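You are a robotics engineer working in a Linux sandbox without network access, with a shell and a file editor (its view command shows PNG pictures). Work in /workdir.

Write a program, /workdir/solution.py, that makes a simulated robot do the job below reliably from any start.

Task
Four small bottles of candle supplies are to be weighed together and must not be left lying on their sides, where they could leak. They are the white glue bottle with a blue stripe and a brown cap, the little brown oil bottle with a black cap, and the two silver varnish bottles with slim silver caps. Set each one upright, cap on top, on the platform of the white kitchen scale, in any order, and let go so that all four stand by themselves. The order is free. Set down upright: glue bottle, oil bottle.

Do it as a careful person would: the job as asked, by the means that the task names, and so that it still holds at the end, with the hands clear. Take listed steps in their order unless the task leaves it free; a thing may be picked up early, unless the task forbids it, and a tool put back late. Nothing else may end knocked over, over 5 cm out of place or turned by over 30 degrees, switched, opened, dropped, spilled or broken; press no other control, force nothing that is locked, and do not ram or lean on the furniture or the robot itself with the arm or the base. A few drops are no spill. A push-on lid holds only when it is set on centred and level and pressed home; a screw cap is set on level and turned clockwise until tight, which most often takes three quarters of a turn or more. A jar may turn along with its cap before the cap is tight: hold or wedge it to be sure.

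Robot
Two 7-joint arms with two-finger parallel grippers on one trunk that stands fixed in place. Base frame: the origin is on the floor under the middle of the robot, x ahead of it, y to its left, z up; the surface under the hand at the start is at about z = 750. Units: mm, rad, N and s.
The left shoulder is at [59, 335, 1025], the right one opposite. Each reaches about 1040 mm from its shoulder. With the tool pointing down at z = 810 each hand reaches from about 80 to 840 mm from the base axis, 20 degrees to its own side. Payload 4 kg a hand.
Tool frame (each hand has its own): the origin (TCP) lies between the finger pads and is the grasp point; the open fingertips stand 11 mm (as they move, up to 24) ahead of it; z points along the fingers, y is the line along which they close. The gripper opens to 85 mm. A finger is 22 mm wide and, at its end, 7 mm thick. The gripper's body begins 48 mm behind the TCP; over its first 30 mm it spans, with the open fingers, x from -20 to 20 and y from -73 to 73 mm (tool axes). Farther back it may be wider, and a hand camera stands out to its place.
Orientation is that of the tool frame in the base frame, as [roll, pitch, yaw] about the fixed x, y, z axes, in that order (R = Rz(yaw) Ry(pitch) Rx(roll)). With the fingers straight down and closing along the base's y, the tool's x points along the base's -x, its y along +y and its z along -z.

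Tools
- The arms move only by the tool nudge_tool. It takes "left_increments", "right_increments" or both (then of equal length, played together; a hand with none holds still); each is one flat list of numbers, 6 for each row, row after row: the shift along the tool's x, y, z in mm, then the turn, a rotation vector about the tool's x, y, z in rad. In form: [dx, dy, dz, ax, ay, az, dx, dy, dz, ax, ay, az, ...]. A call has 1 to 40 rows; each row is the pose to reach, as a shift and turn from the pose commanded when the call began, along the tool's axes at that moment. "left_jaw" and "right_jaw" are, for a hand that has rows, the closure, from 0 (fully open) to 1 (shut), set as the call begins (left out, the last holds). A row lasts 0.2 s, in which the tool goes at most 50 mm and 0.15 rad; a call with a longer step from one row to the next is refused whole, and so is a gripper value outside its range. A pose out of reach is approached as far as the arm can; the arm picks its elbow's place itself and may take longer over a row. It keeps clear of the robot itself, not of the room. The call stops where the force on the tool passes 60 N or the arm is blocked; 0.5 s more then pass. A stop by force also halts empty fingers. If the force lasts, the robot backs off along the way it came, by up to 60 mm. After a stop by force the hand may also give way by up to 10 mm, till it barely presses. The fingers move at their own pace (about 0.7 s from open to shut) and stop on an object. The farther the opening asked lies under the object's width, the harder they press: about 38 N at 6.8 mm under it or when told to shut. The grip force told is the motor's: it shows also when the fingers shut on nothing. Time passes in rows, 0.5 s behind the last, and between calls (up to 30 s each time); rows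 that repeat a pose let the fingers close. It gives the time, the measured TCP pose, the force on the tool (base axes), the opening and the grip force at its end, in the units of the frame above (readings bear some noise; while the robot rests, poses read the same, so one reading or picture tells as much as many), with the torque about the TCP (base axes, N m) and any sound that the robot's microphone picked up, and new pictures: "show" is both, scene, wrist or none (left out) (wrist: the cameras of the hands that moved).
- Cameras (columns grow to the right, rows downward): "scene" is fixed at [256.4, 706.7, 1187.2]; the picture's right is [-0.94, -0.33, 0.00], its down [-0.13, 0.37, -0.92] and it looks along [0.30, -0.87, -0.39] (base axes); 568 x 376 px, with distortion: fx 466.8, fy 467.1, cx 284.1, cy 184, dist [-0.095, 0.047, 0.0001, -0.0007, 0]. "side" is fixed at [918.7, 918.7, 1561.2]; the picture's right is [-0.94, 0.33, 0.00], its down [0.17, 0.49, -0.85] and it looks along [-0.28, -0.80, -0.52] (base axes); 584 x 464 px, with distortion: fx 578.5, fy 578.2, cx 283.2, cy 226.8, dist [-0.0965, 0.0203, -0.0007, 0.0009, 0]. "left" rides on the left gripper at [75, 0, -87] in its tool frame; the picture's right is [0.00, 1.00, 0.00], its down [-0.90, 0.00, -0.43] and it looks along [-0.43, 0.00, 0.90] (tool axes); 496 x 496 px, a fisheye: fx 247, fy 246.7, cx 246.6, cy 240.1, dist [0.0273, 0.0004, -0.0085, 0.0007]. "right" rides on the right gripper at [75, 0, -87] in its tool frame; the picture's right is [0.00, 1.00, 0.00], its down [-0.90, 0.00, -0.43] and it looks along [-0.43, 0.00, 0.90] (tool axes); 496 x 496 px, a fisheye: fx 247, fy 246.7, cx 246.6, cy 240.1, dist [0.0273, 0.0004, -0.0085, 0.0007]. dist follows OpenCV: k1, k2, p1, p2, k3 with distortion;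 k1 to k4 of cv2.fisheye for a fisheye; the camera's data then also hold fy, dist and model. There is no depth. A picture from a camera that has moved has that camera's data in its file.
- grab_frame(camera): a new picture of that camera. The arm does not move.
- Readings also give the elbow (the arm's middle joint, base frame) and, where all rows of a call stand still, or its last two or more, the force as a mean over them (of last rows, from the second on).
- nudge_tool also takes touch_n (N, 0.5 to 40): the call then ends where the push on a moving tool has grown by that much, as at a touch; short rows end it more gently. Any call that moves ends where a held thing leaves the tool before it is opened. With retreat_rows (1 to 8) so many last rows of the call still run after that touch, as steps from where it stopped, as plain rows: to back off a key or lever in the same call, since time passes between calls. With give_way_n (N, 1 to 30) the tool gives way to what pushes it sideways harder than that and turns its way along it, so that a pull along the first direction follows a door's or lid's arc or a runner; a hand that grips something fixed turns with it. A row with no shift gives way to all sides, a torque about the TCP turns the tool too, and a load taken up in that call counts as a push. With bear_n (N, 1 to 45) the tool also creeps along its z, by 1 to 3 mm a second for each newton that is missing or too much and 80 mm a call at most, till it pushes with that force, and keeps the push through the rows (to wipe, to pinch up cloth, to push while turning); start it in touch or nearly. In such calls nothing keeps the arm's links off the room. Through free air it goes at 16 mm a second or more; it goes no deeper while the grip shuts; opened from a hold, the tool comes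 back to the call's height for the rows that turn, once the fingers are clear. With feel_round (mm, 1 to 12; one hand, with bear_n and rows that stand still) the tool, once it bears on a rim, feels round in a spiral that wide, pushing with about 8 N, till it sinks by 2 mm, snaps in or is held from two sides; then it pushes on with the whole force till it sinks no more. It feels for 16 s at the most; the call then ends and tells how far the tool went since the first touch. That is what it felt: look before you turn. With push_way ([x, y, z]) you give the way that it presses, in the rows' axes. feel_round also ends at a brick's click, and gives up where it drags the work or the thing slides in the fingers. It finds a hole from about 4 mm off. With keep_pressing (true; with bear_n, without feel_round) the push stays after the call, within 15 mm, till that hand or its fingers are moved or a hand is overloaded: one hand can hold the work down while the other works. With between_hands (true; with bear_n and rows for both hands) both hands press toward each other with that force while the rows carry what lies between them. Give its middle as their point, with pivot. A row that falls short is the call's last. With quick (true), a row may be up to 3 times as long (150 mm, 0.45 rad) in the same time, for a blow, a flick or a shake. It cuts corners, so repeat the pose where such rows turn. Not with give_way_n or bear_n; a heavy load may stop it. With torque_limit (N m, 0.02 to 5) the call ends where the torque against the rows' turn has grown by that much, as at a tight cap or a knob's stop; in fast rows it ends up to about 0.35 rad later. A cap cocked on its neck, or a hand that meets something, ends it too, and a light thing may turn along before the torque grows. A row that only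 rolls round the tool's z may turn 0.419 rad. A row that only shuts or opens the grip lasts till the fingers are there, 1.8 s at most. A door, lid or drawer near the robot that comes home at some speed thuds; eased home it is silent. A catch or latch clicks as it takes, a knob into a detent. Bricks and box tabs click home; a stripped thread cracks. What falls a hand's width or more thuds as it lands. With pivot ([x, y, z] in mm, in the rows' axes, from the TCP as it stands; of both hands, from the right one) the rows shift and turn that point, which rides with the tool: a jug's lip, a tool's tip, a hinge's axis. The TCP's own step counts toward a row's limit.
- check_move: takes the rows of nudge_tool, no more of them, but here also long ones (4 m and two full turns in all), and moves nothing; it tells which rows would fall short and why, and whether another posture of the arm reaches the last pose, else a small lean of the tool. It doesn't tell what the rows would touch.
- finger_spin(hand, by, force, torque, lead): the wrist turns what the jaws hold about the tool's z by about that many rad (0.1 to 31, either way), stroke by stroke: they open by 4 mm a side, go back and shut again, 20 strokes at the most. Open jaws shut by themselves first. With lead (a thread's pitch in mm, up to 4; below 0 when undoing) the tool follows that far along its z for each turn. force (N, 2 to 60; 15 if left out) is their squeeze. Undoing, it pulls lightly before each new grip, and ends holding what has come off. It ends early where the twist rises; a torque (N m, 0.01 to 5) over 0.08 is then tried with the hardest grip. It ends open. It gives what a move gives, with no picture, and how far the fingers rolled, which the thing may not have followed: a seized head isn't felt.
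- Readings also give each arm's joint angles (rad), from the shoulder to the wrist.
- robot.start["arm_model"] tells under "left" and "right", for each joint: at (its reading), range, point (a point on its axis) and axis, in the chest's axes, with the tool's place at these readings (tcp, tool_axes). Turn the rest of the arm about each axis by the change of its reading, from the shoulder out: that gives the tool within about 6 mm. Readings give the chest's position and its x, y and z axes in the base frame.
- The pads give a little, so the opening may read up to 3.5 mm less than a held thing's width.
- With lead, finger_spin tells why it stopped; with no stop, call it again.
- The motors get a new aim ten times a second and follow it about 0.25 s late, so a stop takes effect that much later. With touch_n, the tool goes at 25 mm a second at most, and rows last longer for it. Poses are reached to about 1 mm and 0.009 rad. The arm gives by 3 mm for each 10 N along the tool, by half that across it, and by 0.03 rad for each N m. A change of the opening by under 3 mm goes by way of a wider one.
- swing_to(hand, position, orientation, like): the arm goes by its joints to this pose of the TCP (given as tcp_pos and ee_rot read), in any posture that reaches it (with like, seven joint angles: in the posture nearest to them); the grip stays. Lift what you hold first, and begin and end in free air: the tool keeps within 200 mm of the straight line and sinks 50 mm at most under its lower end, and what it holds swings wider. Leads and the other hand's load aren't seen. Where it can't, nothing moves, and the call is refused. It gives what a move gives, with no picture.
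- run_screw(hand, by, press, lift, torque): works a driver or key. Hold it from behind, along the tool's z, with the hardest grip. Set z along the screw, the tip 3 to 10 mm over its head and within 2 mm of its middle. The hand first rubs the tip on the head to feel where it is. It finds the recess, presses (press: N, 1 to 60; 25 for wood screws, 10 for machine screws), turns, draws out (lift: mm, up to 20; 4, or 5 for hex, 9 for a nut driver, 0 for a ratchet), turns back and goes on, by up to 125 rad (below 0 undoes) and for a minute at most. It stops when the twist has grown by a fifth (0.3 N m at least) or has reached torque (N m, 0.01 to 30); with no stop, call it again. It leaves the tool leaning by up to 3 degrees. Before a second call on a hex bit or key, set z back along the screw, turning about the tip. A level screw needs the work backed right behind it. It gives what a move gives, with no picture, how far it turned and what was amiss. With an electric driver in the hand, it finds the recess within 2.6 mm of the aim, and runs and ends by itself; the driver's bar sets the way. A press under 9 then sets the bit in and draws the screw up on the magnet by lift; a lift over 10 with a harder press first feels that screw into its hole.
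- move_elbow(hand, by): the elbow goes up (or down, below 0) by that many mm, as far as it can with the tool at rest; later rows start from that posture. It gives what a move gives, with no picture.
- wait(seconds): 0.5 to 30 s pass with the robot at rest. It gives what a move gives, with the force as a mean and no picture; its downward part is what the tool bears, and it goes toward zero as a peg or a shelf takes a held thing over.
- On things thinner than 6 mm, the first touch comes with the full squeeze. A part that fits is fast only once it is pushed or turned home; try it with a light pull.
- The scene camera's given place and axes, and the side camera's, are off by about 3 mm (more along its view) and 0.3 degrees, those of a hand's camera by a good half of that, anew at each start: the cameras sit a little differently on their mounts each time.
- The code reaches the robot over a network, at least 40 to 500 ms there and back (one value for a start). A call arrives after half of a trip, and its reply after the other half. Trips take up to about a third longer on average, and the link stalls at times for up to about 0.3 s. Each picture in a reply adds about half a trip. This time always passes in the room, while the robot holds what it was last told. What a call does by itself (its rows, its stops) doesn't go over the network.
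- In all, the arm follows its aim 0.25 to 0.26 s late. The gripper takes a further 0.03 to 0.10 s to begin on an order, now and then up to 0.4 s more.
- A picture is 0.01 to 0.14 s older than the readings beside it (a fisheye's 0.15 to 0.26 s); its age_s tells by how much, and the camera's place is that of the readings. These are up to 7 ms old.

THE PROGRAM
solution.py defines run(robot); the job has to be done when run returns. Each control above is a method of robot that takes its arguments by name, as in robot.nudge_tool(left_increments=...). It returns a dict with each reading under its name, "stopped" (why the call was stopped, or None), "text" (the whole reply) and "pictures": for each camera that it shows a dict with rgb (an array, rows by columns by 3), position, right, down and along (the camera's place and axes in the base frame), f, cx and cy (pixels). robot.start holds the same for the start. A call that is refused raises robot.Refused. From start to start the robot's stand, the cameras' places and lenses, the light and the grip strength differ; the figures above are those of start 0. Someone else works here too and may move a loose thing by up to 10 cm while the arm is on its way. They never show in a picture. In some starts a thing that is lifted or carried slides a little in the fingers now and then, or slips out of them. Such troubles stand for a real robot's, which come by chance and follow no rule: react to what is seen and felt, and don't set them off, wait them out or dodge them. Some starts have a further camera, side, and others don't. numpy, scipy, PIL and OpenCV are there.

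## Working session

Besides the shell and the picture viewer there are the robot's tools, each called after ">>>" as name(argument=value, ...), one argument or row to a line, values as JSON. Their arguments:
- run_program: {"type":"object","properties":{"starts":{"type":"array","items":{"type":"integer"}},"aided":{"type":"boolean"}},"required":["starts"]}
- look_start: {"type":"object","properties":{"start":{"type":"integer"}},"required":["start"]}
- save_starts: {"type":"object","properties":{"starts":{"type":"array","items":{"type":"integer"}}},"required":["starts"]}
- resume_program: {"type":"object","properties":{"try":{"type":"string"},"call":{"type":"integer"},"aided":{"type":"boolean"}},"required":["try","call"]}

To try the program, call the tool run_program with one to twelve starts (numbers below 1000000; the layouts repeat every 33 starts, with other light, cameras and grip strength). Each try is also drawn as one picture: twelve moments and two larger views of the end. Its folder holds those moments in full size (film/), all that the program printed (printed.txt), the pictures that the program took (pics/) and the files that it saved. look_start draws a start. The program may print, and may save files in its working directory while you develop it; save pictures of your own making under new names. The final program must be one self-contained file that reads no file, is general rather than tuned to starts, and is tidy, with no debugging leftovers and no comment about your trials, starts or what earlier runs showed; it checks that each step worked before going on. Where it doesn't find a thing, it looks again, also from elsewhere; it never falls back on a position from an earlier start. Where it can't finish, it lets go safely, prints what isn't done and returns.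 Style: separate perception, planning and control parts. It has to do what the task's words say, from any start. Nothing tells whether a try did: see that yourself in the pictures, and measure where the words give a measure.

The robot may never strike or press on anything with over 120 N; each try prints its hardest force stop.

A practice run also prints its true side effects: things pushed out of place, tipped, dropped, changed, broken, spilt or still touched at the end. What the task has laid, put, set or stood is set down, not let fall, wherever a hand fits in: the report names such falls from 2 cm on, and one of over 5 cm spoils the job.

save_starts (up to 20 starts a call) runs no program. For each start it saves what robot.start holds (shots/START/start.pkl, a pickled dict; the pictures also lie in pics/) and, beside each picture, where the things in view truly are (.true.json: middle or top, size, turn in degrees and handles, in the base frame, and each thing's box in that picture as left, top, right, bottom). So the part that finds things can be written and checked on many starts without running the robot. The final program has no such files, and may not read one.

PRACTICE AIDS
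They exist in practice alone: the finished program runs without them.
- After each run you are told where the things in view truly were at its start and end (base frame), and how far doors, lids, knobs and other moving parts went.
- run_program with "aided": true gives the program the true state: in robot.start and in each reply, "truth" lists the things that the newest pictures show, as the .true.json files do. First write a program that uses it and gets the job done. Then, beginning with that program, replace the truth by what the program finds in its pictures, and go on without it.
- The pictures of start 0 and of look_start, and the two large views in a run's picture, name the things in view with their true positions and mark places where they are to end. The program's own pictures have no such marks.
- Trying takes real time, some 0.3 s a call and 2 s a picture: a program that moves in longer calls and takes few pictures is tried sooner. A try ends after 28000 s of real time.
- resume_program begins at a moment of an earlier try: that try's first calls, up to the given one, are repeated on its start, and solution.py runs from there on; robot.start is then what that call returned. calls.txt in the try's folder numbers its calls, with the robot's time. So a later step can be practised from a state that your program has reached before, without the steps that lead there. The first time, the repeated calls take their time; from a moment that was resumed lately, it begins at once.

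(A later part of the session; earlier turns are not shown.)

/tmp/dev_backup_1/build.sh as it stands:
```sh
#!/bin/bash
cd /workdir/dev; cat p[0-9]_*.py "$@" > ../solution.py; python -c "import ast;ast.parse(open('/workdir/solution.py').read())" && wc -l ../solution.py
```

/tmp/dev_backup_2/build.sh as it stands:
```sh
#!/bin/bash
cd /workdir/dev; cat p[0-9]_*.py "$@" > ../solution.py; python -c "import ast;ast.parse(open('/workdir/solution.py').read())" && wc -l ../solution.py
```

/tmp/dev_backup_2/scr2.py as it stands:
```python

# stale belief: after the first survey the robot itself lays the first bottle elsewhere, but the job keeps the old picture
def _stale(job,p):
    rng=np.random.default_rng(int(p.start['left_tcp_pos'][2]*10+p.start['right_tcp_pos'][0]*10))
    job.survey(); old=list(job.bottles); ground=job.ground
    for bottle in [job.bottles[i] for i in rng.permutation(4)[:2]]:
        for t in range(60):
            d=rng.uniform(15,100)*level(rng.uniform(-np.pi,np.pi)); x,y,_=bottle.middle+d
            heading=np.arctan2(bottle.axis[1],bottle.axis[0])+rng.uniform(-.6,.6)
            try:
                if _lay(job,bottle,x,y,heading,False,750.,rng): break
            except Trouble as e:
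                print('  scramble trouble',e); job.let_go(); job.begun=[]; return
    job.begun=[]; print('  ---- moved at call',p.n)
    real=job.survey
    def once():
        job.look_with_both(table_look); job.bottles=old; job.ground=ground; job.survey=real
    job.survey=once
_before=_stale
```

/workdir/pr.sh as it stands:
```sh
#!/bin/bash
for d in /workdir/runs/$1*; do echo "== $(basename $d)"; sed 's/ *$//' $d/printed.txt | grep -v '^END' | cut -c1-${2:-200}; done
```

>>> run_program(
  starts=[52,53,54,55,56,57],
  aided=true,
)

```text
start 52: the program ran to its end; ended at 187 s after 82 calls; force stops 0; side effects: none; picture: runs/019_start52/film.png
truly, at the start (base frame, mm): wick glue bottle middle [604.0, -273.0, 766.0], turned -135.0 degrees; kitchen scale pan top [843.0, 25.0, 768.0], turned -90.0 degrees; rose oil bottle middle [550.0, 41.0, 762.0], turned 11.0 degrees; top coat bottle middle [550.0, 211.0, 765.0], turned -90.0 degrees; base coat bottle middle [548.0, -108.0, 765.0], turned -14.0 degrees; base coat bottle cap middle [548.0, -148.0, 766.0], turned -14.0 degrees; green wax cactus middle [550.0, -220.0, 764.0], turned -90.0 degrees; soy wax cube middle [550.0, -40.0, 759.0], turned -90.0 degrees; rose oil bottle cap middle [555.0, 5.0, 761.0], turned 11.0 degrees; top coat bottle cap middle [550.0, 171.0, 766.0], turned -90.0 degrees; soy wax cube middle [549.0, 103.0, 759.0], turned -86.0 degrees; wick glue bottle cap middle [634.0, -303.0, 766.0], turned -135.0 degrees; seven-cup succulent mould middle [761.0, -163.0, 836.0], turned -80.0 degrees; soy wax cube middle [550.0, 282.0, 759.0], turned -90.0 degrees; kitchen scale tare button middle [739.0, -30.0, 769.0], slid to -0.0 (shut 0.0, open 2.0)
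truly, at the end (base frame, mm): wick glue bottle middle [870.0, -17.0, 789.0], turned -33.0 degrees; kitchen scale pan top [843.0, 25.0, 768.0], turned -90.0 degrees; rose oil bottle middle [809.0, -18.0, 793.0], turned 36.0 degrees; top coat bottle middle [811.0, 68.0, 788.0], turned 25.0 degrees; base coat bottle middle [870.0, 68.0, 788.0], turned 15.0 degrees; seven-cup succulent mould middle [761.0, -163.0, 836.0], turned -80.0 degrees; green wax cactus middle [550.0, -220.0, 764.0], turned -90.0 degrees; round candle glass middle [760.0, 160.0, 773.0], turned -90.0 degrees; soy wax cube middle [549.0, 103.0, 759.0], turned -86.0 degrees; tool case lid middle [823.0, -175.0, 815.0], turned to -0.0 degrees (shut 0.0, open 100.0); top coat bottle cap middle [811.0, 68.0, 828.0], turned 25.0 degrees; soy wax cube middle [550.0, 282.0, 759.0], turned -90.0 degrees; tabbed wick middle [800.0, 215.0, 785.0], turned -90.0 degrees; soy wax cube middle [550.0, -40.0, 759.0], turned -90.0 degrees; kitchen scale tare button middle [739.0, -30.0, 769.0], slid to -0.0 (shut 0.0, open 2.0); brown mailer box middle [752.0, 300.0, 763.0], turned -88.0 degrees
truly, parts that move: kitchen scale tare button slides from 0 (shut) to 2 (open) mm: -0 at the start, -0 to -0 on the way, -0 at the end; tool case lid turns from 0 (shut) to 100 (open) degrees: -0 at the start, -0 to -0 on the way, -0 at the end

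start 53: the program ran to its end; ended at 327 s after 117 calls; force stops 0; side effects: none; picture: runs/019_start53/film.png
truly, at the start (base frame, mm): wick glue bottle middle [604.0, -273.0, 766.0], turned -135.0 degrees; kitchen scale pan top [843.0, 25.0, 768.0], turned -90.0 degrees; rose oil bottle middle [550.0, 41.0, 762.0], turned 11.0 degrees; top coat bottle middle [550.0, 211.0, 765.0], turned -90.0 degrees; base coat bottle middle [548.0, -108.0, 765.0], turned -14.0 degrees; base coat bottle cap middle [548.0, -148.0, 766.0], turned -14.0 degrees; green wax cactus middle [550.0, -220.0, 764.0], turned -90.0 degrees; soy wax cube middle [550.0, -40.0, 759.0], turned -90.0 degrees; top coat bottle cap middle [550.0, 171.0, 766.0], turned -90.0 degrees; rose oil bottle cap middle [555.0, 5.0, 761.0], turned 11.0 degrees; soy wax cube middle [550.0, 282.0, 759.0], turned -90.0 degrees; soy wax cube middle [549.0, 103.0, 759.0], turned -86.0 degrees; seven-cup succulent mould middle [761.0, -163.0, 836.0], turned -80.0 degrees; wick glue bottle cap middle [634.0, -303.0, 766.0], turned -135.0 degrees
truly, at the end (base frame, mm): wick glue bottle middle [870.0, -18.0, 789.0], turned -35.0 degrees; kitchen scale pan top [843.0, 25.0, 768.0], turned -90.0 degrees; rose oil bottle middle [811.0, 66.0, 793.0], turned 41.0 degrees; top coat bottle middle [813.0, -19.0, 788.0], turned -128.0 degrees; base coat bottle middle [873.0, 66.0, 788.0], turned 16.0 degrees; seven-cup succulent mould middle [761.0, -163.0, 836.0], turned -80.0 degrees; green wax cactus middle [550.0, -220.0, 764.0], turned -90.0 degrees; round candle glass middle [760.0, 160.0, 773.0], turned -90.0 degrees; soy wax cube middle [549.0, 103.0, 759.0], turned -86.0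 degrees; tool case lid middle [823.0, -175.0, 815.0], turned to -0.0 degrees (shut 0.0, open 100.0); rose oil bottle cap middle [811.0, 66.0, 830.0], turned 41.0 degrees; tabbed wick middle [800.0, 215.0, 785.0], turned -90.0 degrees; soy wax cube middle [550.0, 282.0, 759.0], turned -90.0 degrees; soy wax cube middle [550.0, -40.0, 759.0], turned -90.0 degrees; kitchen scale tare button middle [739.0, -30.0, 769.0], slid to -0.0 (shut 0.0, open 2.0); brown mailer box middle [752.0, 300.0, 763.0], turned -88.0 degrees
truly, parts that move: tool case lid turns from 0 (shut) to 100 (open) degrees: -0 at the start, -0 to -0 on the way, -0 at the end; kitchen scale tare button slides from 0 (shut) to 2 (open) mm: -0 at the start, -0 to -0 on the way, -0 at the end

start 54: the program ran to its end; ended at 184 s after 82 calls; force stops 0; side effects: none; picture: runs/019_start54/film.png
truly, at the start (base frame, mm): wick glue bottle middle [604.0, -273.0, 766.0], turned -135.0 degrees; kitchen scale pan top [843.0, 25.0, 768.0], turned -90.0 degrees; rose oil bottle middle [550.0, 41.0, 762.0], turned 11.0 degrees; top coat bottle middle [550.0, 211.0, 765.0], turned -90.0 degrees; base coat bottle middle [548.0, -108.0, 765.0], turned -14.0 degrees; green wax cactus middle [550.0, -220.0, 764.0], turned -90.0 degrees; base coat bottle cap middle [548.0, -148.0, 766.0], turned -14.0 degrees; wick glue bottle cap middle [634.0, -303.0, 766.0], turned -135.0 degrees; seven-cup succulent mould middle [761.0, -163.0, 836.0], turned -80.0 degrees; soy wax cube middle [550.0, -40.0, 759.0], turned -90.0 degrees; top coat bottle cap middle [550.0, 171.0, 766.0], turned -90.0 degrees; rose oil bottle cap middle [555.0, 5.0, 761.0], turned 11.0 degrees; soy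 wax cube middle [550.0, 282.0, 759.0], turned -90.0 degrees; soy wax cube middle [549.0, 103.0, 759.0], turned -86.0 degrees; tool case lid middle [823.0, -175.0, 815.0], turned to -0.0 degrees (shut 0.0, open 100.0); kitchen scale tare button middle [739.0, -30.0, 769.0], slid to -0.0 (shut 0.0, open 2.0)
truly, at the end (base frame, mm): wick glue bottle middle [868.0, -16.0, 789.0], turned -34.0 degrees; kitchen scale pan top [843.0, 25.0, 768.0], turned -90.0 degrees; rose oil bottle middle [807.0, -17.0, 793.0], turned 35.0 degrees; top coat bottle middle [808.0, 67.0, 788.0], turned 15.0 degrees; base coat bottle middle [869.0, 68.0, 788.0], turned 24.0 degrees; seven-cup succulent mould middle [761.0, -163.0, 836.0], turned -80.0 degrees; green wax cactus middle [550.0, -220.0, 764.0], turned -90.0 degrees; soy wax cube middle [549.0, 103.0, 759.0], turned -86.0 degrees; round candle glass middle [760.0, 160.0, 773.0], turned -90.0 degrees; tool case lid middle [823.0, -175.0, 815.0], turned to -0.0 degrees (shut 0.0, open 100.0); top coat bottle cap middle [808.0, 67.0, 828.0], turned 15.0 degrees; soy wax cube middle [550.0, 282.0, 759.0], turned -90.0 degrees; tabbed wick middle [800.0, 215.0, 785.0], turned -90.0 degrees; soy wax cube middle [550.0, -40.0, 759.0], turned -90.0 degrees; kitchen scale tare button middle [739.0, -30.0, 769.0], slid to -0.0 (shut 0.0, open 2.0); brown mailer box middle [752.0, 300.0, 763.0], turned -88.0 degrees
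truly, parts that move: tool case lid turns from 0 (shut) to 100 (open) degrees: -0 at the start, -0 to -0 on the way, -0 at the end; kitchen scale tare button slides from 0 (shut) to 2 (open) mm: -0 at the start, -0 to -0 on the way, -0 at the end

start 55: the program ran to its end; ended at 212 s after 82 calls; force stops 0; side effects: none; picture: runs/019_start55/film.png
truly, at the start (base frame, mm): wick glue bottle middle [604.0, -273.0, 766.0], turned -135.0 degrees; kitchen scale pan top [843.0, 25.0, 768.0], turned -90.0 degrees; rose oil bottle middle [550.0, 41.0, 762.0], turned 11.0 degrees; top coat bottle middle [550.0, 211.0, 765.0], turned -90.0 degrees; base coat bottle middle [548.0, -108.0, 765.0], turned -14.0 degrees; top coat bottle cap middle [550.0, 171.0, 766.0], turned -90.0 degrees; soy wax cube middle [549.0, 103.0, 759.0], turned -86.0 degrees; soy wax cube middle [550.0, 282.0, 759.0], turned -90.0 degrees; rose oil bottle cap middle [555.0, 5.0, 761.0], turned 11.0 degrees; soy wax cube middle [550.0, -40.0, 759.0], turned -90.0 degrees; base coat bottle cap middle [548.0, -148.0, 766.0], turned -14.0 degrees; green wax cactus middle [550.0, -220.0, 764.0], turned -90.0 degrees; round candle glass middle [760.0, 160.0, 773.0], turned -90.0 degrees
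truly, at the end (base frame, mm): wick glue bottle middle [867.0, -18.0, 789.0], turned -34.0 degrees; kitchen scale pan top [843.0, 25.0, 768.0], turned -90.0 degrees; rose oil bottle middle [809.0, -17.0, 793.0], turned 36.0 degrees; top coat bottle middle [810.0, 66.0, 788.0], turned 18.0 degrees; base coat bottle middle [871.0, 67.0, 788.0], turned 24.0 degrees; seven-cup succulent mould middle [761.0, -163.0, 836.0], turned -80.0 degrees; green wax cactus middle [550.0, -220.0, 764.0], turned -90.0 degrees; round candle glass middle [760.0, 160.0, 773.0], turned -90.0 degrees; soy wax cube middle [549.0, 103.0, 759.0], turned -86.0 degrees; tool case lid middle [823.0, -175.0, 815.0], turned to -0.0 degrees (shut 0.0, open 100.0); top coat bottle cap middle [810.0, 66.0, 828.0], turned 18.0 degrees; soy wax cube middle [550.0, 282.0, 759.0], turned -90.0 degrees; tabbed wick middle [800.0, 215.0, 785.0], turned -90.0 degrees; soy wax cube middle [550.0, -40.0, 759.0], turned -90.0 degrees; kitchen scale tare button middle [739.0, -30.0, 769.0], slid to -0.0 (shut 0.0, open 2.0); brown mailer box middle [752.0, 300.0, 763.0], turned -88.0 degrees
truly, parts that move: tool case lid turns from 0 (shut) to 100 (open) degrees: -0 at the start, -0 to -0 on the way, -0 at the end; kitchen scale tare button slides from 0 (shut) to 2 (open) mm: -0 at the start, -0 to -0 on the way, -0 at the end

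start 56: the program ran to its end; ended at 204 s after 82 calls; force stops 0; side effects: none; picture: runs/019_start56/film.png
truly, at the start (base frame, mm): wick glue bottle middle [604.0, -273.0, 766.0], turned -135.0 degrees; kitchen scale pan top [843.0, 25.0, 768.0], turned -90.0 degrees; rose oil bottle middle [550.0, 41.0, 762.0], turned 11.0 degrees; top coat bottle middle [550.0, 211.0, 765.0], turned -90.0 degrees; base coat bottle middle [548.0, -108.0, 765.0], turned -14.0 degrees; base coat bottle cap middle [548.0, -148.0, 766.0], turned -14.0 degrees; green wax cactus middle [550.0, -220.0, 764.0], turned -90.0 degrees; top coat bottle cap middle [550.0, 171.0, 766.0], turned -90.0 degrees; soy wax cube middle [550.0, -40.0, 759.0], turned -90.0 degrees; soy wax cube middle [550.0, 282.0, 759.0], turned -90.0 degrees; soy wax cube middle [549.0, 103.0, 759.0], turned -86.0 degrees; rose oil bottle cap middle [555.0, 5.0, 761.0], turned 11.0 degrees; wick glue bottle cap middle [634.0, -303.0, 766.0], turned -135.0 degrees; seven-cup succulent mould middle [761.0, -163.0, 836.0], turned -80.0 degrees
truly, at the end (base frame, mm): wick glue bottle middle [863.0, -20.0, 789.0], turned -33.0 degrees; kitchen scale pan top [843.0, 25.0, 768.0], turned -90.0 degrees; rose oil bottle middle [802.0, -20.0, 793.0], turned 35.0 degrees; top coat bottle middle [804.0, 64.0, 788.0], turned 21.0 degrees; base coat bottle middle [867.0, 65.0, 788.0], turned 26.0 degrees; seven-cup succulent mould middle [761.0, -163.0, 836.0], turned -80.0 degrees; green wax cactus middle [550.0, -220.0, 764.0], turned -90.0 degrees; round candle glass middle [760.0, 160.0, 773.0], turned -90.0 degrees; soy wax cube middle [549.0, 103.0, 759.0], turned -86.0 degrees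; tool case lid middle [823.0, -175.0, 815.0], turned to -0.0 degrees (shut 0.0, open 100.0); top coat bottle cap middle [804.0, 64.0, 828.0], turned 21.0 degrees; tabbed wick middle [800.0, 215.0, 785.0], turned -90.0 degrees; soy wax cube middle [550.0, 282.0, 759.0], turned -90.0 degrees; soy wax cube middle [550.0, -40.0, 759.0], turned -90.0 degrees; kitchen scale tare button middle [739.0, -30.0, 769.0], slid to -0.0 (shut 0.0, open 2.0); rose oil bottle cap middle [802.0, -20.0, 830.0], turned 35.0 degrees
truly, parts that move: tool case lid turns from 0 (shut) to 100 (open) degrees: -0 at the start, -0 to -0 on the way, -0 at the end; kitchen scale tare button slides from 0 (shut) to 2 (open) mm: -0 at the start, -0 to -0 on the way, -0 at the end

start 57: the program ran to its end; ended at 210 s after 82 calls; force stops 0; side effects: none; picture: runs/019_start57/film.png
truly, at the start (base frame, mm): wick glue bottle middle [604.0, -273.0, 766.0], turned -135.0 degrees; kitchen scale pan top [843.0, 25.0, 768.0], turned -90.0 degrees; rose oil bottle middle [550.0, 41.0, 762.0], turned 11.0 degrees; top coat bottle middle [550.0, 211.0, 765.0], turned -90.0 degrees; base coat bottle middle [548.0, -108.0, 765.0], turned -14.0 degrees; base coat bottle cap middle [548.0, -148.0, 766.0], turned -14.0 degrees; top coat bottle cap middle [550.0, 171.0, 766.0], turned -90.0 degrees; soy wax cube middle [549.0, 103.0, 759.0], turned -86.0 degrees; green wax cactus middle [550.0, -220.0, 764.0], turned -90.0 degrees; soy wax cube middle [550.0, -40.0, 759.0], turned -90.0 degrees; soy wax cube middle [550.0, 282.0, 759.0], turned -90.0 degrees; rose oil bottle cap middle [555.0, 5.0, 761.0], turned 11.0 degrees; seven-cup succulent mould middle [761.0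, -163.0, 836.0], turned -80.0 degrees; wick glue bottle cap middle [634.0, -303.0, 766.0], turned -135.0 degrees
truly, at the end (base frame, mm): wick glue bottle middle [866.0, -19.0, 789.0], turned -35.0 degrees; kitchen scale pan top [843.0, 25.0, 768.0], turned -90.0 degrees; rose oil bottle middle [808.0, -20.0, 793.0], turned 36.0 degrees; top coat bottle middle [809.0, 65.0, 788.0], turned 17.0 degrees; base coat bottle middle [868.0, 66.0, 788.0], turned 23.0 degrees; seven-cup succulent mould middle [761.0, -163.0, 836.0], turned -80.0 degrees; green wax cactus middle [550.0, -220.0, 764.0], turned -90.0 degrees; soy wax cube middle [549.0, 103.0, 759.0], turned -86.0 degrees; round candle glass middle [760.0, 160.0, 773.0], turned -90.0 degrees; tool case lid middle [823.0, -175.0, 815.0], turned to -0.0 degrees (shut 0.0, open 100.0); top coat bottle cap middle [809.0, 65.0, 828.0], turned 17.0 degrees; soy wax cube middle [550.0, 282.0, 759.0], turned -90.0 degrees; tabbed wick middle [800.0, 215.0, 785.0], turned -90.0 degrees; soy wax cube middle [550.0, -40.0, 759.0], turned -90.0 degrees; kitchen scale tare button middle [739.0, -30.0, 769.0], slid to -0.0 (shut 0.0, open 2.0); brown mailer box middle [752.0, 300.0, 763.0], turned -88.0 degrees
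truly, parts that move: tool case lid turns from 0 (shut) to 100 (open) degrees: -0 at the start, -0 to -0 on the way, -0 at the end; kitchen scale tare button slides from 0 (shut) to 2 (open) mm: -0 at the start, -0 to -0 on the way, -0 at the end
```

```bash
cd /workdir && ./pr.sh 019_start53 170; ./pr.sh 019_start56 170; ./pr.sh 019 170 | grep 'held w\|stood' | awk '{print}' | grep -v 'tilt [012] ' | head -40
```

```text
== 019_start53
  8 survey t=13 scale [846.  24. 768.] -0.3 [('g', 0.89, 'L', 620, -288), ('o', 0.84, 'L', 552, 29), ('v', 0.63, 'L', 550, 191), ('v', 0.6, 'L', 549, -128)]
  10 grasp glue right lean 35 yaw -45 roll 0 h 32 w 33 open 59 put yaw 11 True
  12 close glue 0.97 [ 589 -260  766] tilt 90 err [ 0 -3  0] 0.4 true tilt 90
  18 held w32.6 glue 0.84 [645  25 790] tilt 1 err [1 1 0] 1.9 true tilt 1
  21 held w32.6 glue 0.65 [870 -17 768] tilt 1 err [ 1  1 -1] 0.7 true tilt 1
  24 stood glue 0.87 [871 -18 768] tilt 0 err [1 0 0] 0.0 true tilt 0
  26 grasp varn right lean 45 yaw -90 roll 0 h 26 w 31 open 57 put yaw 1 True
  28 close varn 0.65 [547 -89 765] tilt 90 err [-1 -2  1] 1.4 true tilt 88
  34 held w30.5 varn 0.62 [642  24 788] tilt 1 err [-2  0 -1] 2.0 true tilt 2
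  37 held w30.5 varn 0.54 [874  66 767] tilt 2 err [ 2  0 -1] 2.3 true tilt 2
  40 stood varn 0.78 [874  67 768] tilt 0 err [1 1 0] 0.0 true tilt 0
  42 grasp oil  right lean 45 yaw -82 roll 0 h 27 w 23 open 49 put yaw 13 True
  44 close oil  0.82 [546  64 762] tilt 90 err [ 0 -2 -1] 1.8 true tilt 92
   STOP 48 stopped in row 1 (right hand): the held thing left the tool; the commanded pose is now the measured one
Looking again, since the right hand was stopped in row 1 (right hand): the held thing left the tool; the commanded pose is now the measured one.
  57 survey t=146 scale [846.  24. 768.] 0.2 [('g', 0.96, 'S', 872, -18), ('o', 0.84, 'L', 553, 28), ('v', 0.72, 'S', 874, 65), ('v', 0.59, 'L', 549, 192)]
  59 grasp varn right lean 45 yaw -90 roll 0 h 26 w 31 open 57 put yaw 13 True
  61 close varn 0.64 [549 230 765] tilt 90 err [-1 -2  1] 1.4 true tilt 88
   STOP 65 stopped in row 12 (right hand): the held thing left the tool; the commanded pose is now the measured one
Looking again, since the right hand was stopped in row 12 (right hand): the held thing left the tool; the commanded pose is now the measured one.
  74 survey t=198 scale [846.  24. 768.] 0.1 [('g', 0.97, 'S', 872, -18), ('o', 0.85, 'L', 553, 28), ('v', 0.75, 'S', 875, 65), ('v', 0.5, 'S', 568, 148)]
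  76 grasp varn left lean 45 yaw 40 roll 0 h 26 w 31 open 57 put yaw -15 True
  78 close varn 0.79 [569 149 750] tilt 0 err [0 0 0] 0.0 true tilt 0
  84 held w30.1 varn 0.64 [637  27 789] tilt 1 err [-2  1 -2] 0.6 true tilt 0
  87 held w30.1 varn 0.66 [813 -19 765] tilt 1 err [ 1  0 -3] 2.4 true tilt 1
  90 stood varn 0.84 [811 -21 768] tilt 0 err [-2 -2  0] 0.0 true tilt 0
  93 grasp oil  right lean 45 yaw -82 roll 0 h 34 w 23 open 49 put yaw 18 True
  95 close oil  0.83 [547  63 762] tilt 90 err [-2 -2 -1] 2.0 true tilt 92
  101 held w22.6 oil  0.66 [642  27 785] tilt 1 err [ 1  0 -1] 0.9 true tilt 2
  104 held w22.6 oil  0.85 [812  66 767] tilt 0 err [ 2  0 -1] 1.2 true tilt 1
  107 stood oil  0.89 [812  67 768] tilt 0 err [1 1 0] 0.0 true tilt 0
  115 survey t=311 scale [845.  24. 768.] 0.0 [('g', 0.93, 'S', 871, -18), ('o', 0.92, 'S', 812, 65), ('v', 0.77, 'S', 814, -19), ('v', 0.75, 'S', 874, 65)]
All four bottles stand on the scale.
time 326.7 calls 117 pics 34
== 019_start56
  8 survey t=11 scale [842.  22. 768.] -0.1 [('g', 0.86, 'L', 617, -288), ('o', 0.82, 'L', 548, 27), ('v', 0.6, 'L', 547, 189), ('v', 0.54, 'L', 546, -128)]
  10 grasp glue right lean 35 yaw -45 roll 0 h 32 w 33 open 59 put yaw 11 True
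  12 close glue 0.93 [ 587 -258  766] tilt 90 err [-2 -1  0] 0.7 true tilt 90
  18 held w32.2 glue 0.83 [643  24 796] tilt 1 err [5 2 4] 1.5 true tilt 1
  21 held w32.2 glue 0.71 [864 -19 771] tilt 2 err [1 1 2] 2.0 true tilt 1
  24 stood glue 0.95 [866 -23 768] tilt 0 err [ 3 -3  0] 0.0 true tilt 0
  26 grasp varn right lean 45 yaw -89 roll 0 h 26 w 31 open 57 put yaw 16 True
  28 close varn 0.56 [547 -87 765] tilt 90 err [-1  1  1] 1.4 true tilt 88
  34 held w30.0 varn 0.60 [640  24 794] tilt 2 err [3 0 3] 2.8 true tilt 2
  37 held w30.0 varn 0.62 [868  65 771] tilt 4 err [1 0 2] 0.7 true tilt 4
  40 stood varn 0.83 [870  64 768] tilt 0 err [ 3 -1  0] 0.0 true tilt 0
  42 grasp oil  right lean 45 yaw -82 roll 0 h 27 w 23 open 49 put yaw 13 True
  44 close oil  0.91 [545  66 762] tilt 90 err [-2  0 -1] 1.6 true tilt 92
  50 held w22.5 oil  0.64 [643  24 797] tilt 1 err [6 1 4] 0.4 true tilt 2
  53 held w22.5 oil  0.92 [805 -20 770] tilt 0 err [3 0 2] 1.6 true tilt 1
  56 stood oil  0.95 [806 -23 768] tilt 0 err [ 4 -3  0] 0.0 true tilt 0
  58 grasp varn right lean 45 yaw -90 roll 0 h 26 w 31 open 57 put yaw 18 True
  60 close varn 0.71 [549 232 765] tilt 90 err [-1  1  1] 1.4 true tilt 88
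  66 held w30.7 varn 0.61 [640  24 795] tilt 2 err [2 1 3] 4.1 true tilt 2
  69 held w30.7 varn 0.81 [806  64 771] tilt 3 err [2 0 2] 2.0 true tilt 4
  72 stood varn 0.77 [807  62 768] tilt 0 err [ 3 -2  0] 0.0 true tilt 0
  80 survey t=188 scale [842.  22. 768.] 0.0 [('o', 0.92, 'S', 799, -21), ('g', 0.89, 'S', 860, -21), ('v', 0.83, 'S', 800, 61), ('v', 0.72, 'S', 864, 63)]
All four bottles stand on the scale.
time 204.1 calls 82 pics 24
  69 held w30.4 varn 0.74 [811  68 766] tilt 3 err [ 1 -1 -2] 3.2 true tilt 2
  66 held w30.3 varn 0.68 [634  25 791] tilt 3 err [-2  0  0] 2.0 true tilt 2
  37 held w30.0 varn 0.62 [868  65 771] tilt 4 err [1 0 2] 0.7 true tilt 4
  69 held w30.7 varn 0.81 [806  64 771] tilt 3 err [2 0 2] 2.0 true tilt 4
  37 held w30.3 varn 0.60 [870  67 769] tilt 3 err [3 1 1] 1.2 true tilt 2
```

```bash
cd /workdir && dev/build.sh tail.py scr1.py scr2.py
```

```text
1377 ../solution.py
```

>>> run_program(
  starts=[46,58,59,60,61],
  aided=true,
)

```text
start 46: the program ran to its end; ended at 282 s after 127 calls; force stops 0; side effects: none; picture: runs/020_start46/film.png
truly, at the start (base frame, mm): wick glue bottle middle [604.0, -323.0, 766.0], turned -135.0 degrees; kitchen scale pan top [843.0, -25.0, 768.0], turned -90.0 degrees; rose oil bottle middle [550.0, -9.0, 762.0], turned 11.0 degrees; top coat bottle middle [550.0, 161.0, 765.0], turned -90.0 degrees; base coat bottle middle [548.0, -158.0, 765.0], turned -14.0 degrees; top coat bottle cap middle [550.0, 121.0, 766.0], turned -90.0 degrees; soy wax cube middle [550.0, 232.0, 759.0], turned -90.0 degrees; base coat bottle cap middle [548.0, -198.0, 766.0], turned -14.0 degrees; soy wax cube middle [549.0, 53.0, 759.0], turned -86.0 degrees; green wax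 cactus middle [550.0, -270.0, 764.0], turned -90.0 degrees; soy wax cube middle [550.0, -90.0, 759.0], turned -90.0 degrees; rose oil bottle cap middle [555.0, -45.0, 761.0], turned 11.0 degrees; wick glue bottle cap middle [634.0, -353.0, 766.0], turned -135.0 degrees; seven-cup succulent mould middle [761.0, -213.0, 836.0], turned -80.0 degrees
truly, at the end (base frame, mm): wick glue bottle middle [863.0, -65.0, 789.0], turned -37.0 degrees; kitchen scale pan top [843.0, -25.0, 768.0], turned -90.0 degrees; rose oil bottle middle [803.0, -67.0, 793.0], turned 32.0 degrees; top coat bottle middle [803.0, 16.0, 788.0], turned 23.0 degrees; base coat bottle middle [865.0, 18.0, 788.0], turned 10.0 degrees; seven-cup succulent mould middle [761.0, -213.0, 836.0], turned -80.0 degrees; soy wax cube middle [550.0, 232.0, 759.0], turned -90.0 degrees; soy wax cube middle [550.0, -90.0, 759.0], turned -90.0 degrees; kitchen scale tare button middle [739.0, -80.0, 769.0], slid to -0.0 (shut 0.0, open 2.0); rose oil bottle cap middle [803.0, -67.0, 830.0], turned 32.0 degrees; round candle glass middle [760.0, 110.0, 773.0], turned -90.0 degrees; green wax cactus middle [550.0, -270.0, 764.0], turned -90.0 degrees; tabbed wick middle [800.0, 165.0, 785.0], turned -90.0 degrees; brown mailer box middle [752.0, 250.0, 763.0], turned -88.0 degrees; tool case lid middle [823.0, -225.0, 815.0], turned to -0.0 degrees (shut 0.0, open 100.0); soy wax cube middle [549.0, 53.0, 759.0], turned -86.0 degrees
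truly, parts that move: kitchen scale tare button slides from 0 (shut) to 2 (open) mm: -0 at the start, -0 to -0 on the way, -0 at the end; tool case lid turns from 0 (shut) to 100 (open) degrees: -0 at the start, -0 to -0 on the way, -0 at the end

start 58: the program ran to its end; ended at 313 s after 126 calls; force stops 0; side effects: none; picture: runs/020_start58/film.png
truly, at the start (base frame, mm): wick glue bottle middle [604.0, -273.0, 766.0], turned -135.0 degrees; kitchen scale pan top [843.0, 25.0, 768.0], turned -90.0 degrees; rose oil bottle middle [550.0, 41.0, 762.0], turned 11.0 degrees; top coat bottle middle [550.0, 211.0, 765.0], turned -90.0 degrees; base coat bottle middle [548.0, -108.0, 765.0], turned -14.0 degrees; top coat bottle cap middle [550.0, 171.0, 766.0], turned -90.0 degrees; base coat bottle cap middle [548.0, -148.0, 766.0], turned -14.0 degrees; soy wax cube middle [550.0, 282.0, 759.0], turned -90.0 degrees; green wax cactus middle [550.0, -220.0, 764.0], turned -90.0 degrees; soy wax cube middle [549.0, 103.0, 759.0], turned -86.0 degrees; soy wax cube middle [550.0, -40.0, 759.0], turned -90.0 degrees; rose oil bottle cap middle [555.0, 5.0, 761.0], turned 11.0 degrees; seven-cup succulent mould middle [761.0, -163.0, 836.0], turned -80.0 degrees; wick glue bottle cap middle [634.0, -303.0, 766.0], turned -135.0 degrees
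truly, at the end (base frame, mm): wick glue bottle middle [867.0, -15.0, 789.0], turned -34.0 degrees; kitchen scale pan top [843.0, 25.0, 768.0], turned -90.0 degrees; rose oil bottle middle [809.0, -15.0, 793.0], turned 36.0 degrees; top coat bottle middle [810.0, 70.0, 788.0], turned 19.0 degrees; base coat bottle middle [870.0, 70.0, 788.0], turned 12.0 degrees; seven-cup succulent mould middle [761.0, -163.0, 836.0], turned -80.0 degrees; green wax cactus middle [550.0, -220.0, 764.0], turned -90.0 degrees; soy wax cube middle [549.0, 103.0, 759.0], turned -86.0 degrees; round candle glass middle [760.0, 160.0, 773.0], turned -90.0 degrees; tool case lid middle [823.0, -175.0, 815.0], turned to -0.0 degrees (shut 0.0, open 100.0); top coat bottle cap middle [810.0, 70.0, 828.0], turned 19.0 degrees; soy wax cube middle [550.0, 282.0, 759.0], turned -90.0 degrees; tabbed wick middle [800.0, 215.0, 785.0], turned -90.0 degrees; soy wax cube middle [550.0, -40.0, 759.0], turned -90.0 degrees; kitchen scale tare button middle [739.0, -30.0, 769.0], slid to -0.0 (shut 0.0, open 2.0); brown mailer box middle [752.0, 300.0, 763.0], turned -88.0 degrees
truly, parts that move: tool case lid turns from 0 (shut) to 100 (open) degrees: -0 at the start, -0 to -0 on the way, -0 at the end; kitchen scale tare button slides from 0 (shut) to 2 (open) mm: -0 at the start, -0 to -0 on the way, -0 at the end

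start 59: the program ran to its end; ended at 311 s after 121 calls; force stops 0; side effects: none; picture: runs/020_start59/film.png
truly, at the start (base frame, mm): wick glue bottle middle [604.0, -273.0, 766.0], turned -135.0 degrees; kitchen scale pan top [843.0, 25.0, 768.0], turned -90.0 degrees; rose oil bottle middle [550.0, 41.0, 762.0], turned 11.0 degrees; top coat bottle middle [550.0, 211.0, 765.0], turned -90.0 degrees; base coat bottle middle [548.0, -108.0, 765.0], turned -14.0 degrees; base coat bottle cap middle [548.0, -148.0, 766.0], turned -14.0 degrees; top coat bottle cap middle [550.0, 171.0, 766.0], turned -90.0 degrees; green wax cactus middle [550.0, -220.0, 764.0], turned -90.0 degrees; soy wax cube middle [549.0, 103.0, 759.0], turned -86.0 degrees; soy wax cube middle [550.0, -40.0, 759.0], turned -90.0 degrees; soy wax cube middle [550.0, 282.0, 759.0], turned -90.0 degrees; rose oil bottle cap middle [555.0, 5.0, 761.0], turned 11.0 degrees; seven-cup succulent mould middle [761.0, -163.0, 836.0], turned -80.0 degrees; wick glue bottle cap middle [634.0, -303.0, 766.0], turned -135.0 degrees
truly, at the end (base frame, mm): wick glue bottle middle [864.0, -16.0, 789.0], turned -34.0 degrees; kitchen scale pan top [843.0, 25.0, 768.0], turned -90.0 degrees; rose oil bottle middle [805.0, -18.0, 793.0], turned 35.0 degrees; top coat bottle middle [805.0, 67.0, 788.0], turned 17.0 degrees; base coat bottle middle [867.0, 68.0, 788.0], turned 26.0 degrees; seven-cup succulent mould middle [761.0, -163.0, 836.0], turned -80.0 degrees; green wax cactus middle [550.0, -220.0, 764.0], turned -90.0 degrees; soy wax cube middle [549.0, 103.0, 759.0], turned -86.0 degrees; round candle glass middle [760.0, 160.0, 773.0], turned -90.0 degrees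; top coat bottle cap middle [805.0, 67.0, 828.0], turned 17.0 degrees; tool case lid middle [823.0, -175.0, 815.0], turned to -0.0 degrees (shut 0.0, open 100.0); soy wax cube middle [550.0, 282.0, 759.0], turned -90.0 degrees; tabbed wick middle [800.0, 215.0, 785.0], turned -90.0 degrees; soy wax cube middle [550.0, -40.0, 759.0], turned -90.0 degrees; kitchen scale tare button middle [739.0, -30.0, 769.0], slid to -0.0 (shut 0.0, open 2.0); brown mailer box middle [752.0, 300.0, 763.0], turned -88.0 degrees
truly, parts that move: tool case lid turns from 0 (shut) to 100 (open) degrees: -0 at the start, -0 to -0 on the way, -0 at the end; kitchen scale tare button slides from 0 (shut) to 2 (open) mm: -0 at the start, -0 to -0 on the way, -0 at the end

start 60: the program ran to its end; ended at 321 s after 132 calls; force stops 0; side effects: none; picture: runs/020_start60/film.png
truly, at the start (base frame, mm): wick glue bottle middle [604.0, -273.0, 766.0], turned -135.0 degrees; kitchen scale pan top [843.0, 25.0, 768.0], turned -90.0 degrees; rose oil bottle middle [550.0, 41.0, 762.0], turned 11.0 degrees; top coat bottle middle [550.0, 211.0, 765.0], turned -90.0 degrees; base coat bottle middle [548.0, -108.0, 765.0], turned -14.0 degrees; base coat bottle cap middle [548.0, -148.0, 766.0], turned -14.0 degrees; green wax cactus middle [550.0, -220.0, 764.0], turned -90.0 degrees; soy wax cube middle [550.0, -40.0, 759.0], turned -90.0 degrees; top coat bottle cap middle [550.0, 171.0, 766.0], turned -90.0 degrees; rose oil bottle cap middle [555.0, 5.0, 761.0], turned 11.0 degrees; soy wax cube middle [549.0, 103.0, 759.0], turned -86.0 degrees; wick glue bottle cap middle [634.0, -303.0, 766.0], turned -135.0 degrees; soy wax cube middle [550.0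, 282.0, 759.0], turned -90.0 degrees; seven-cup succulent mould middle [761.0, -163.0, 836.0], turned -80.0 degrees
truly, at the end (base frame, mm): wick glue bottle middle [866.0, -19.0, 789.0], turned -34.0 degrees; kitchen scale pan top [843.0, 25.0, 768.0], turned -90.0 degrees; rose oil bottle middle [807.0, 69.0, 793.0], turned 41.0 degrees; top coat bottle middle [806.0, -17.0, 788.0], turned 22.0 degrees; base coat bottle middle [867.0, 65.0, 788.0], turned 25.0 degrees; seven-cup succulent mould middle [761.0, -163.0, 836.0], turned -80.0 degrees; green wax cactus middle [550.0, -220.0, 764.0], turned -90.0 degrees; soy wax cube middle [549.0, 103.0, 759.0], turned -86.0 degrees; round candle glass middle [760.0, 160.0, 773.0], turned -90.0 degrees; tool case lid middle [823.0, -175.0, 815.0], turned to -0.0 degrees (shut 0.0, open 100.0); rose oil bottle cap middle [807.0, 69.0, 830.0], turned 41.0 degrees; soy wax cube middle [550.0, 282.0, 759.0], turned -90.0 degrees; tabbed wick middle [800.0, 215.0, 785.0], turned -90.0 degrees; soy wax cube middle [550.0, -40.0, 759.0], turned -90.0 degrees; kitchen scale tare button middle [739.0, -30.0, 769.0], slid to -0.0 (shut 0.0, open 2.0); brown mailer box middle [752.0, 300.0, 763.0], turned -88.0 degrees
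truly, parts that move: tool case lid turns from 0 (shut) to 100 (open) degrees: -0 at the start, -0 to -0 on the way, -0 at the end; kitchen scale tare button slides from 0 (shut) to 2 (open) mm: -0 at the start, -0 to -0 on the way, -0 at the end

start 61: the program ran to its end; ended at 314 s after 146 calls; force stops 0; side effects: none; picture: runs/020_start61/film.png
truly, at the start (base frame, mm): wick glue bottle middle [604.0, -273.0, 766.0], turned -135.0 degrees; kitchen scale pan top [843.0, 25.0, 768.0], turned -90.0 degrees; rose oil bottle middle [550.0, 41.0, 762.0], turned 11.0 degrees; top coat bottle middle [550.0, 211.0, 765.0], turned -90.0 degrees; base coat bottle middle [548.0, -108.0, 765.0], turned -14.0 degrees; base coat bottle cap middle [548.0, -148.0, 766.0], turned -14.0 degrees; green wax cactus middle [550.0, -220.0, 764.0], turned -90.0 degrees; soy wax cube middle [550.0, -40.0, 759.0], turned -90.0 degrees; top coat bottle cap middle [550.0, 171.0, 766.0], turned -90.0 degrees; rose oil bottle cap middle [555.0, 5.0, 761.0], turned 11.0 degrees; soy wax cube middle [550.0, 282.0, 759.0], turned -90.0 degrees; soy wax cube middle [549.0, 103.0, 759.0], turned -86.0 degrees; wick glue bottle cap middle [634.0, -303.0, 766.0], turned -135.0 degrees; seven-cup succulent mould middle [761.0, -163.0, 836.0], turned -80.0 degrees
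truly, at the end (base frame, mm): wick glue bottle middle [806.0, 64.0, 789.0], turned -26.0 degrees; kitchen scale pan top [843.0, 25.0, 768.0], turned -90.0 degrees; rose oil bottle middle [866.0, 62.0, 793.0], turned 39.0 degrees; top coat bottle middle [807.0, -21.0, 788.0], turned 34.0 degrees; base coat bottle middle [867.0, -22.0, 788.0], turned 23.0 degrees; seven-cup succulent mould middle [761.0, -163.0, 836.0], turned -80.0 degrees; green wax cactus middle [550.0, -220.0, 764.0], turned -90.0 degrees; soy wax cube middle [549.0, 103.0, 759.0], turned -86.0 degrees; round candle glass middle [760.0, 160.0, 773.0], turned -90.0 degrees; tool case lid middle [823.0, -175.0, 815.0], turned to -0.0 degrees (shut 0.0, open 100.0); wick glue bottle cap middle [806.0, 64.0, 832.0], turned -26.0 degrees; soy wax cube middle [550.0, 282.0, 759.0], turned -90.0 degrees; tabbed wick middle [800.0, 215.0, 785.0], turned -90.0 degrees; soy wax cube middle [550.0, -40.0, 759.0], turned -90.0 degrees; kitchen scale tare button middle [739.0, -30.0, 769.0], slid to -0.0 (shut 0.0, open 2.0); brown mailer box middle [752.0, 300.0, 763.0], turned -88.0 degrees
truly, parts that move: tool case lid turns from 0 (shut) to 100 (open) degrees: -0 at the start, -0 to -0 on the way, -0 at the end; kitchen scale tare button slides from 0 (shut) to 2 (open) mm: -0 at the start, -0 to -0 on the way, -0 at the end
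```

```bash
cd /workdir && ./pr.sh 020 150 | grep -v 'close \|stood\|held w\|CHECK'
```

```text
== 020_start46
  8 survey t=10 scale [841. -24. 768.] 0.3 [('g', 0.87, 'L', 620, -335), ('o', 0.85, 'L', 550, -19), ('v', 0.6, 'L', 547, 142), ('v', 0.52, 'L', 548, 
  SCRAMBLED varnish bottle 610 -182 -100 False 750.0 right 0
  SCRAMBLED oil bottle 512 -13 -55 False 750.0 left 0
  ---- moved at call 35
  42 grasp glue right lean 35 yaw -45 roll 0 h 32 w 33 open 59 put yaw 8 True
  58 grasp varn right lean 45 yaw -90 roll 0 h 26 w 31 open 57 put yaw 14 True
Looking again, since the varnish bottle isn't where it was.
  69 survey t=152 scale [841. -25. 768.] 0.1 [('g', 0.92, 'S', 861, -65), ('o', 0.74, 'L', 514, -16), ('v', 0.6, 'L', 609, -181), ('v', 0.58, 'L', 547
  71 grasp varn right lean 45 yaw -101 roll 0 h 26 w 31 open 57 put yaw -1 True
  87 grasp oil  right lean 45 yaw -55 roll 0 h 27 w 23 open 49 put yaw 10 True
  103 grasp varn right lean 45 yaw -90 roll 0 h 26 w 31 open 57 put yaw 15 True
  125 survey t=272 scale [841. -24. 768.] 0.2 [('o', 0.9, 'S', 800, -66), ('g', 0.87, 'S', 860, -64), ('v', 0.82, 'S', 800, 15), ('v', 0.73, 'S', 862,
All four bottles stand on the scale.
time 282.1 calls 127 pics 33
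== 020_start58
  8 survey t=13 scale [846.  27. 768.] -0.1 [('g', 0.87, 'L', 619, -286), ('o', 0.8, 'L', 552, 28), ('v', 0.6, 'L', 551, 191), ('v', 0.56, 'L', 549, -
  SCRAMBLED oil bottle 496 29 -98 False 750.0 right 0
  SCRAMBLED varnish bottle 498 -168 -81 False 750.0 right 0
  ---- moved at call 35
  41 grasp glue right lean 35 yaw -45 roll 0 h 32 w 33 open 59 put yaw 12 True
  57 grasp varn right lean 45 yaw -90 roll 0 h 26 w 31 open 57 put yaw 1 True
Looking again, since the varnish bottle isn't where it was.
  68 survey t=161 scale [846.  27. 768.] -0.1 [('g', 0.92, 'S', 866, -15), ('o', 0.77, 'L', 497, 25), ('v', 0.6, 'L', 551, 191), ('v', 0.56, 'L', 501,
  70 grasp varn right lean 45 yaw -78 roll 0 h 26 w 31 open 57 put yaw 1 True
  86 grasp oil  right lean 45 yaw -98 roll 0 h 27 w 23 open 49 put yaw 13 True
  102 grasp varn right lean 45 yaw -90 roll 0 h 26 w 31 open 57 put yaw 18 True
  124 survey t=301 scale [846.  26. 768.] -0.4 [('o', 0.9, 'S', 808, -14), ('g', 0.87, 'S', 866, -14), ('v', 0.76, 'S', 808, 69), ('v', 0.72, 'S', 868
All four bottles stand on the scale.
time 312.6 calls 126 pics 33
== 020_start59
  8 survey t=12 scale [842.  26. 768.] 0.1 [('g', 0.89, 'L', 617, -287), ('o', 0.82, 'L', 548, 30), ('v', 0.61, 'L', 546, 192), ('v', 0.6, 'L', 546, -
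  SCRAMBLED glue bottle 527 -329 -74 False 750.0 right 0
  SCRAMBLED varnish bottle 605 -185 -116 False 750.0 right 0
  ---- moved at call 29
  35 grasp glue right lean 35 yaw -45 roll 0 h 32 w 33 open 59 put yaw 12 True
Looking again, since the glue bottle isn't where it was.
  46 survey t=115 scale [842.  26. 768.] 0.0 [('g', 0.88, 'L', 528, -330), ('o', 0.62, 'L', 549, 30), ('v', 0.57, 'L', 603, -187), ('v', 0.56, 'L', 54
  48 grasp glue right lean 45 yaw -75 roll 0 h 32 w 33 open 59 put yaw 12 True
  64 grasp varn right lean 40 yaw -115 roll 0 h 26 w 31 open 57 put yaw 17 True
  81 grasp oil  right lean 45 yaw -82 roll 0 h 27 w 23 open 49 put yaw 13 True
  97 grasp varn right lean 45 yaw -90 roll 0 h 26 w 31 open 57 put yaw 18 True
  119 survey t=299 scale [842.  26. 768.] 0.3 [('o', 0.92, 'S', 801, -16), ('g', 0.9, 'S', 861, -14), ('v', 0.85, 'S', 801, 68), ('v', 0.74, 'S', 864,
All four bottles stand on the scale.
time 310.4 calls 121 pics 33
== 020_start60
  8 survey t=12 scale [843.  24. 768.] -0.7 [('g', 0.88, 'L', 615, -287), ('o', 0.84, 'L', 550, 30), ('v', 0.64, 'L', 549, 191), ('v', 0.57, 'L', 545,
  SCRAMBLED varnish bottle 516 229 -77 False 750.0 right 15
  SCRAMBLED oil bottle 565 42 -83 False 750.0 right 0
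  ---- moved at call 35
  41 grasp glue right lean 35 yaw -45 roll 0 h 32 w 33 open 59 put yaw 11 True
  57 grasp varn right lean 45 yaw -90 roll 0 h 26 w 31 open 57 put yaw 1 True
  73 grasp oil  right lean 45 yaw -82 roll 0 h 27 w 23 open 49 put yaw 13 True
  76 grasp oil  right lean 45 yaw -83 roll 0 h 27 w 23 open 49 put yaw 13 True
Looking again, since the oil bottle has left the fingers.
   STOP 82 stopped in row 1 (right hand): the held thing left the tool; the commanded pose is now the measured one
While letting go, the right hand was stopped in row 1 (right hand): the held thing left the tool; the commanded pose is now the measured one.
  90 survey t=207 scale [843.  24. 768.] -0.6 [('g', 0.94, 'S', 864, -18), ('o', 0.82, 'L', 562, 42), ('v', 0.74, 'S', 865, 64), ('v', 0.64, 'L', 515,
  92 grasp varn right lean 45 yaw -79 roll 0 h 26 w 31 open 57 put yaw 13 True
  108 grasp oil  right lean 45 yaw -83 roll 0 h 34 w 23 open 49 put yaw 18 True
  130 survey t=309 scale [843.  24. 768.] -0.5 [('g', 0.94, 'S', 864, -18), ('o', 0.91, 'S', 805, 68), ('v', 0.8, 'S', 804, -17), ('v', 0.74, 'S', 865
All four bottles stand on the scale.
time 320.4 calls 132 pics 34
== 020_start61
  8 survey t=10 scale [844.  21. 768.] -0.5 [('g', 0.89, 'L', 616, -289), ('o', 0.82, 'L', 551, 26), ('v', 0.64, 'L', 550, 189), ('v', 0.59, 'L', 546,
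  SCRAMBLED varnish bottle 611 171 -99 False 750.0 right 15
  SCRAMBLED glue bottle 646 -329 -16 False 750.0 right 0
  ---- moved at call 37
  43 grasp glue right lean 35 yaw -45 roll 0 h 32 w 33 open 59 put yaw 11 True
Looking again, since the glue bottle isn't where it was.
  54 survey t=107 scale [844.  21. 768.] -0.3 [('g', 0.84, 'L', 644, -330), ('o', 0.84, 'L', 551, 26), ('v', 0.61, 'L', 607, 166), ('v', 0.59, 'L', 54
  56 grasp glue right lean 0 yaw -17 roll 0 h 32 w 33 open 59 put yaw -90 False
  66 grasp varn right lean 45 yaw -90 roll 0 h 26 w 31 open 57 put yaw 11 True
  82 grasp oil  right lean 45 yaw -82 roll 0 h 27 w 23 open 49 put yaw 16 True
  98 grasp varn right lean 45 yaw -101 roll 0 h 26 w 31 open 57 put yaw 13 True
  120 survey t=250 scale [843.  21. 768.] -0.6 [('o', 0.95, 'S', 863, 58), ('g', 0.85, 'L', 628, -334), ('v', 0.78, 'S', 804, -23), ('v', 0.76, 'S', 8
  122 grasp glue right lean 45 yaw -90 roll 0 h 32 w 33 open 59 put yaw 3 True
  144 survey t=304 scale [844.  21. 768.] -0.6 [('g', 0.9, 'S', 804, 59), ('o', 0.84, 'S', 863, 58), ('v', 0.8, 'S', 805, -23), ('v', 0.74, 'S', 865, 
All four bottles stand on the scale.
time 313.9 calls 146 pics 38
```

```bash
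cd /workdir && dev/build.sh tail.py scr1.py
```

```text
1358 ../solution.py
```

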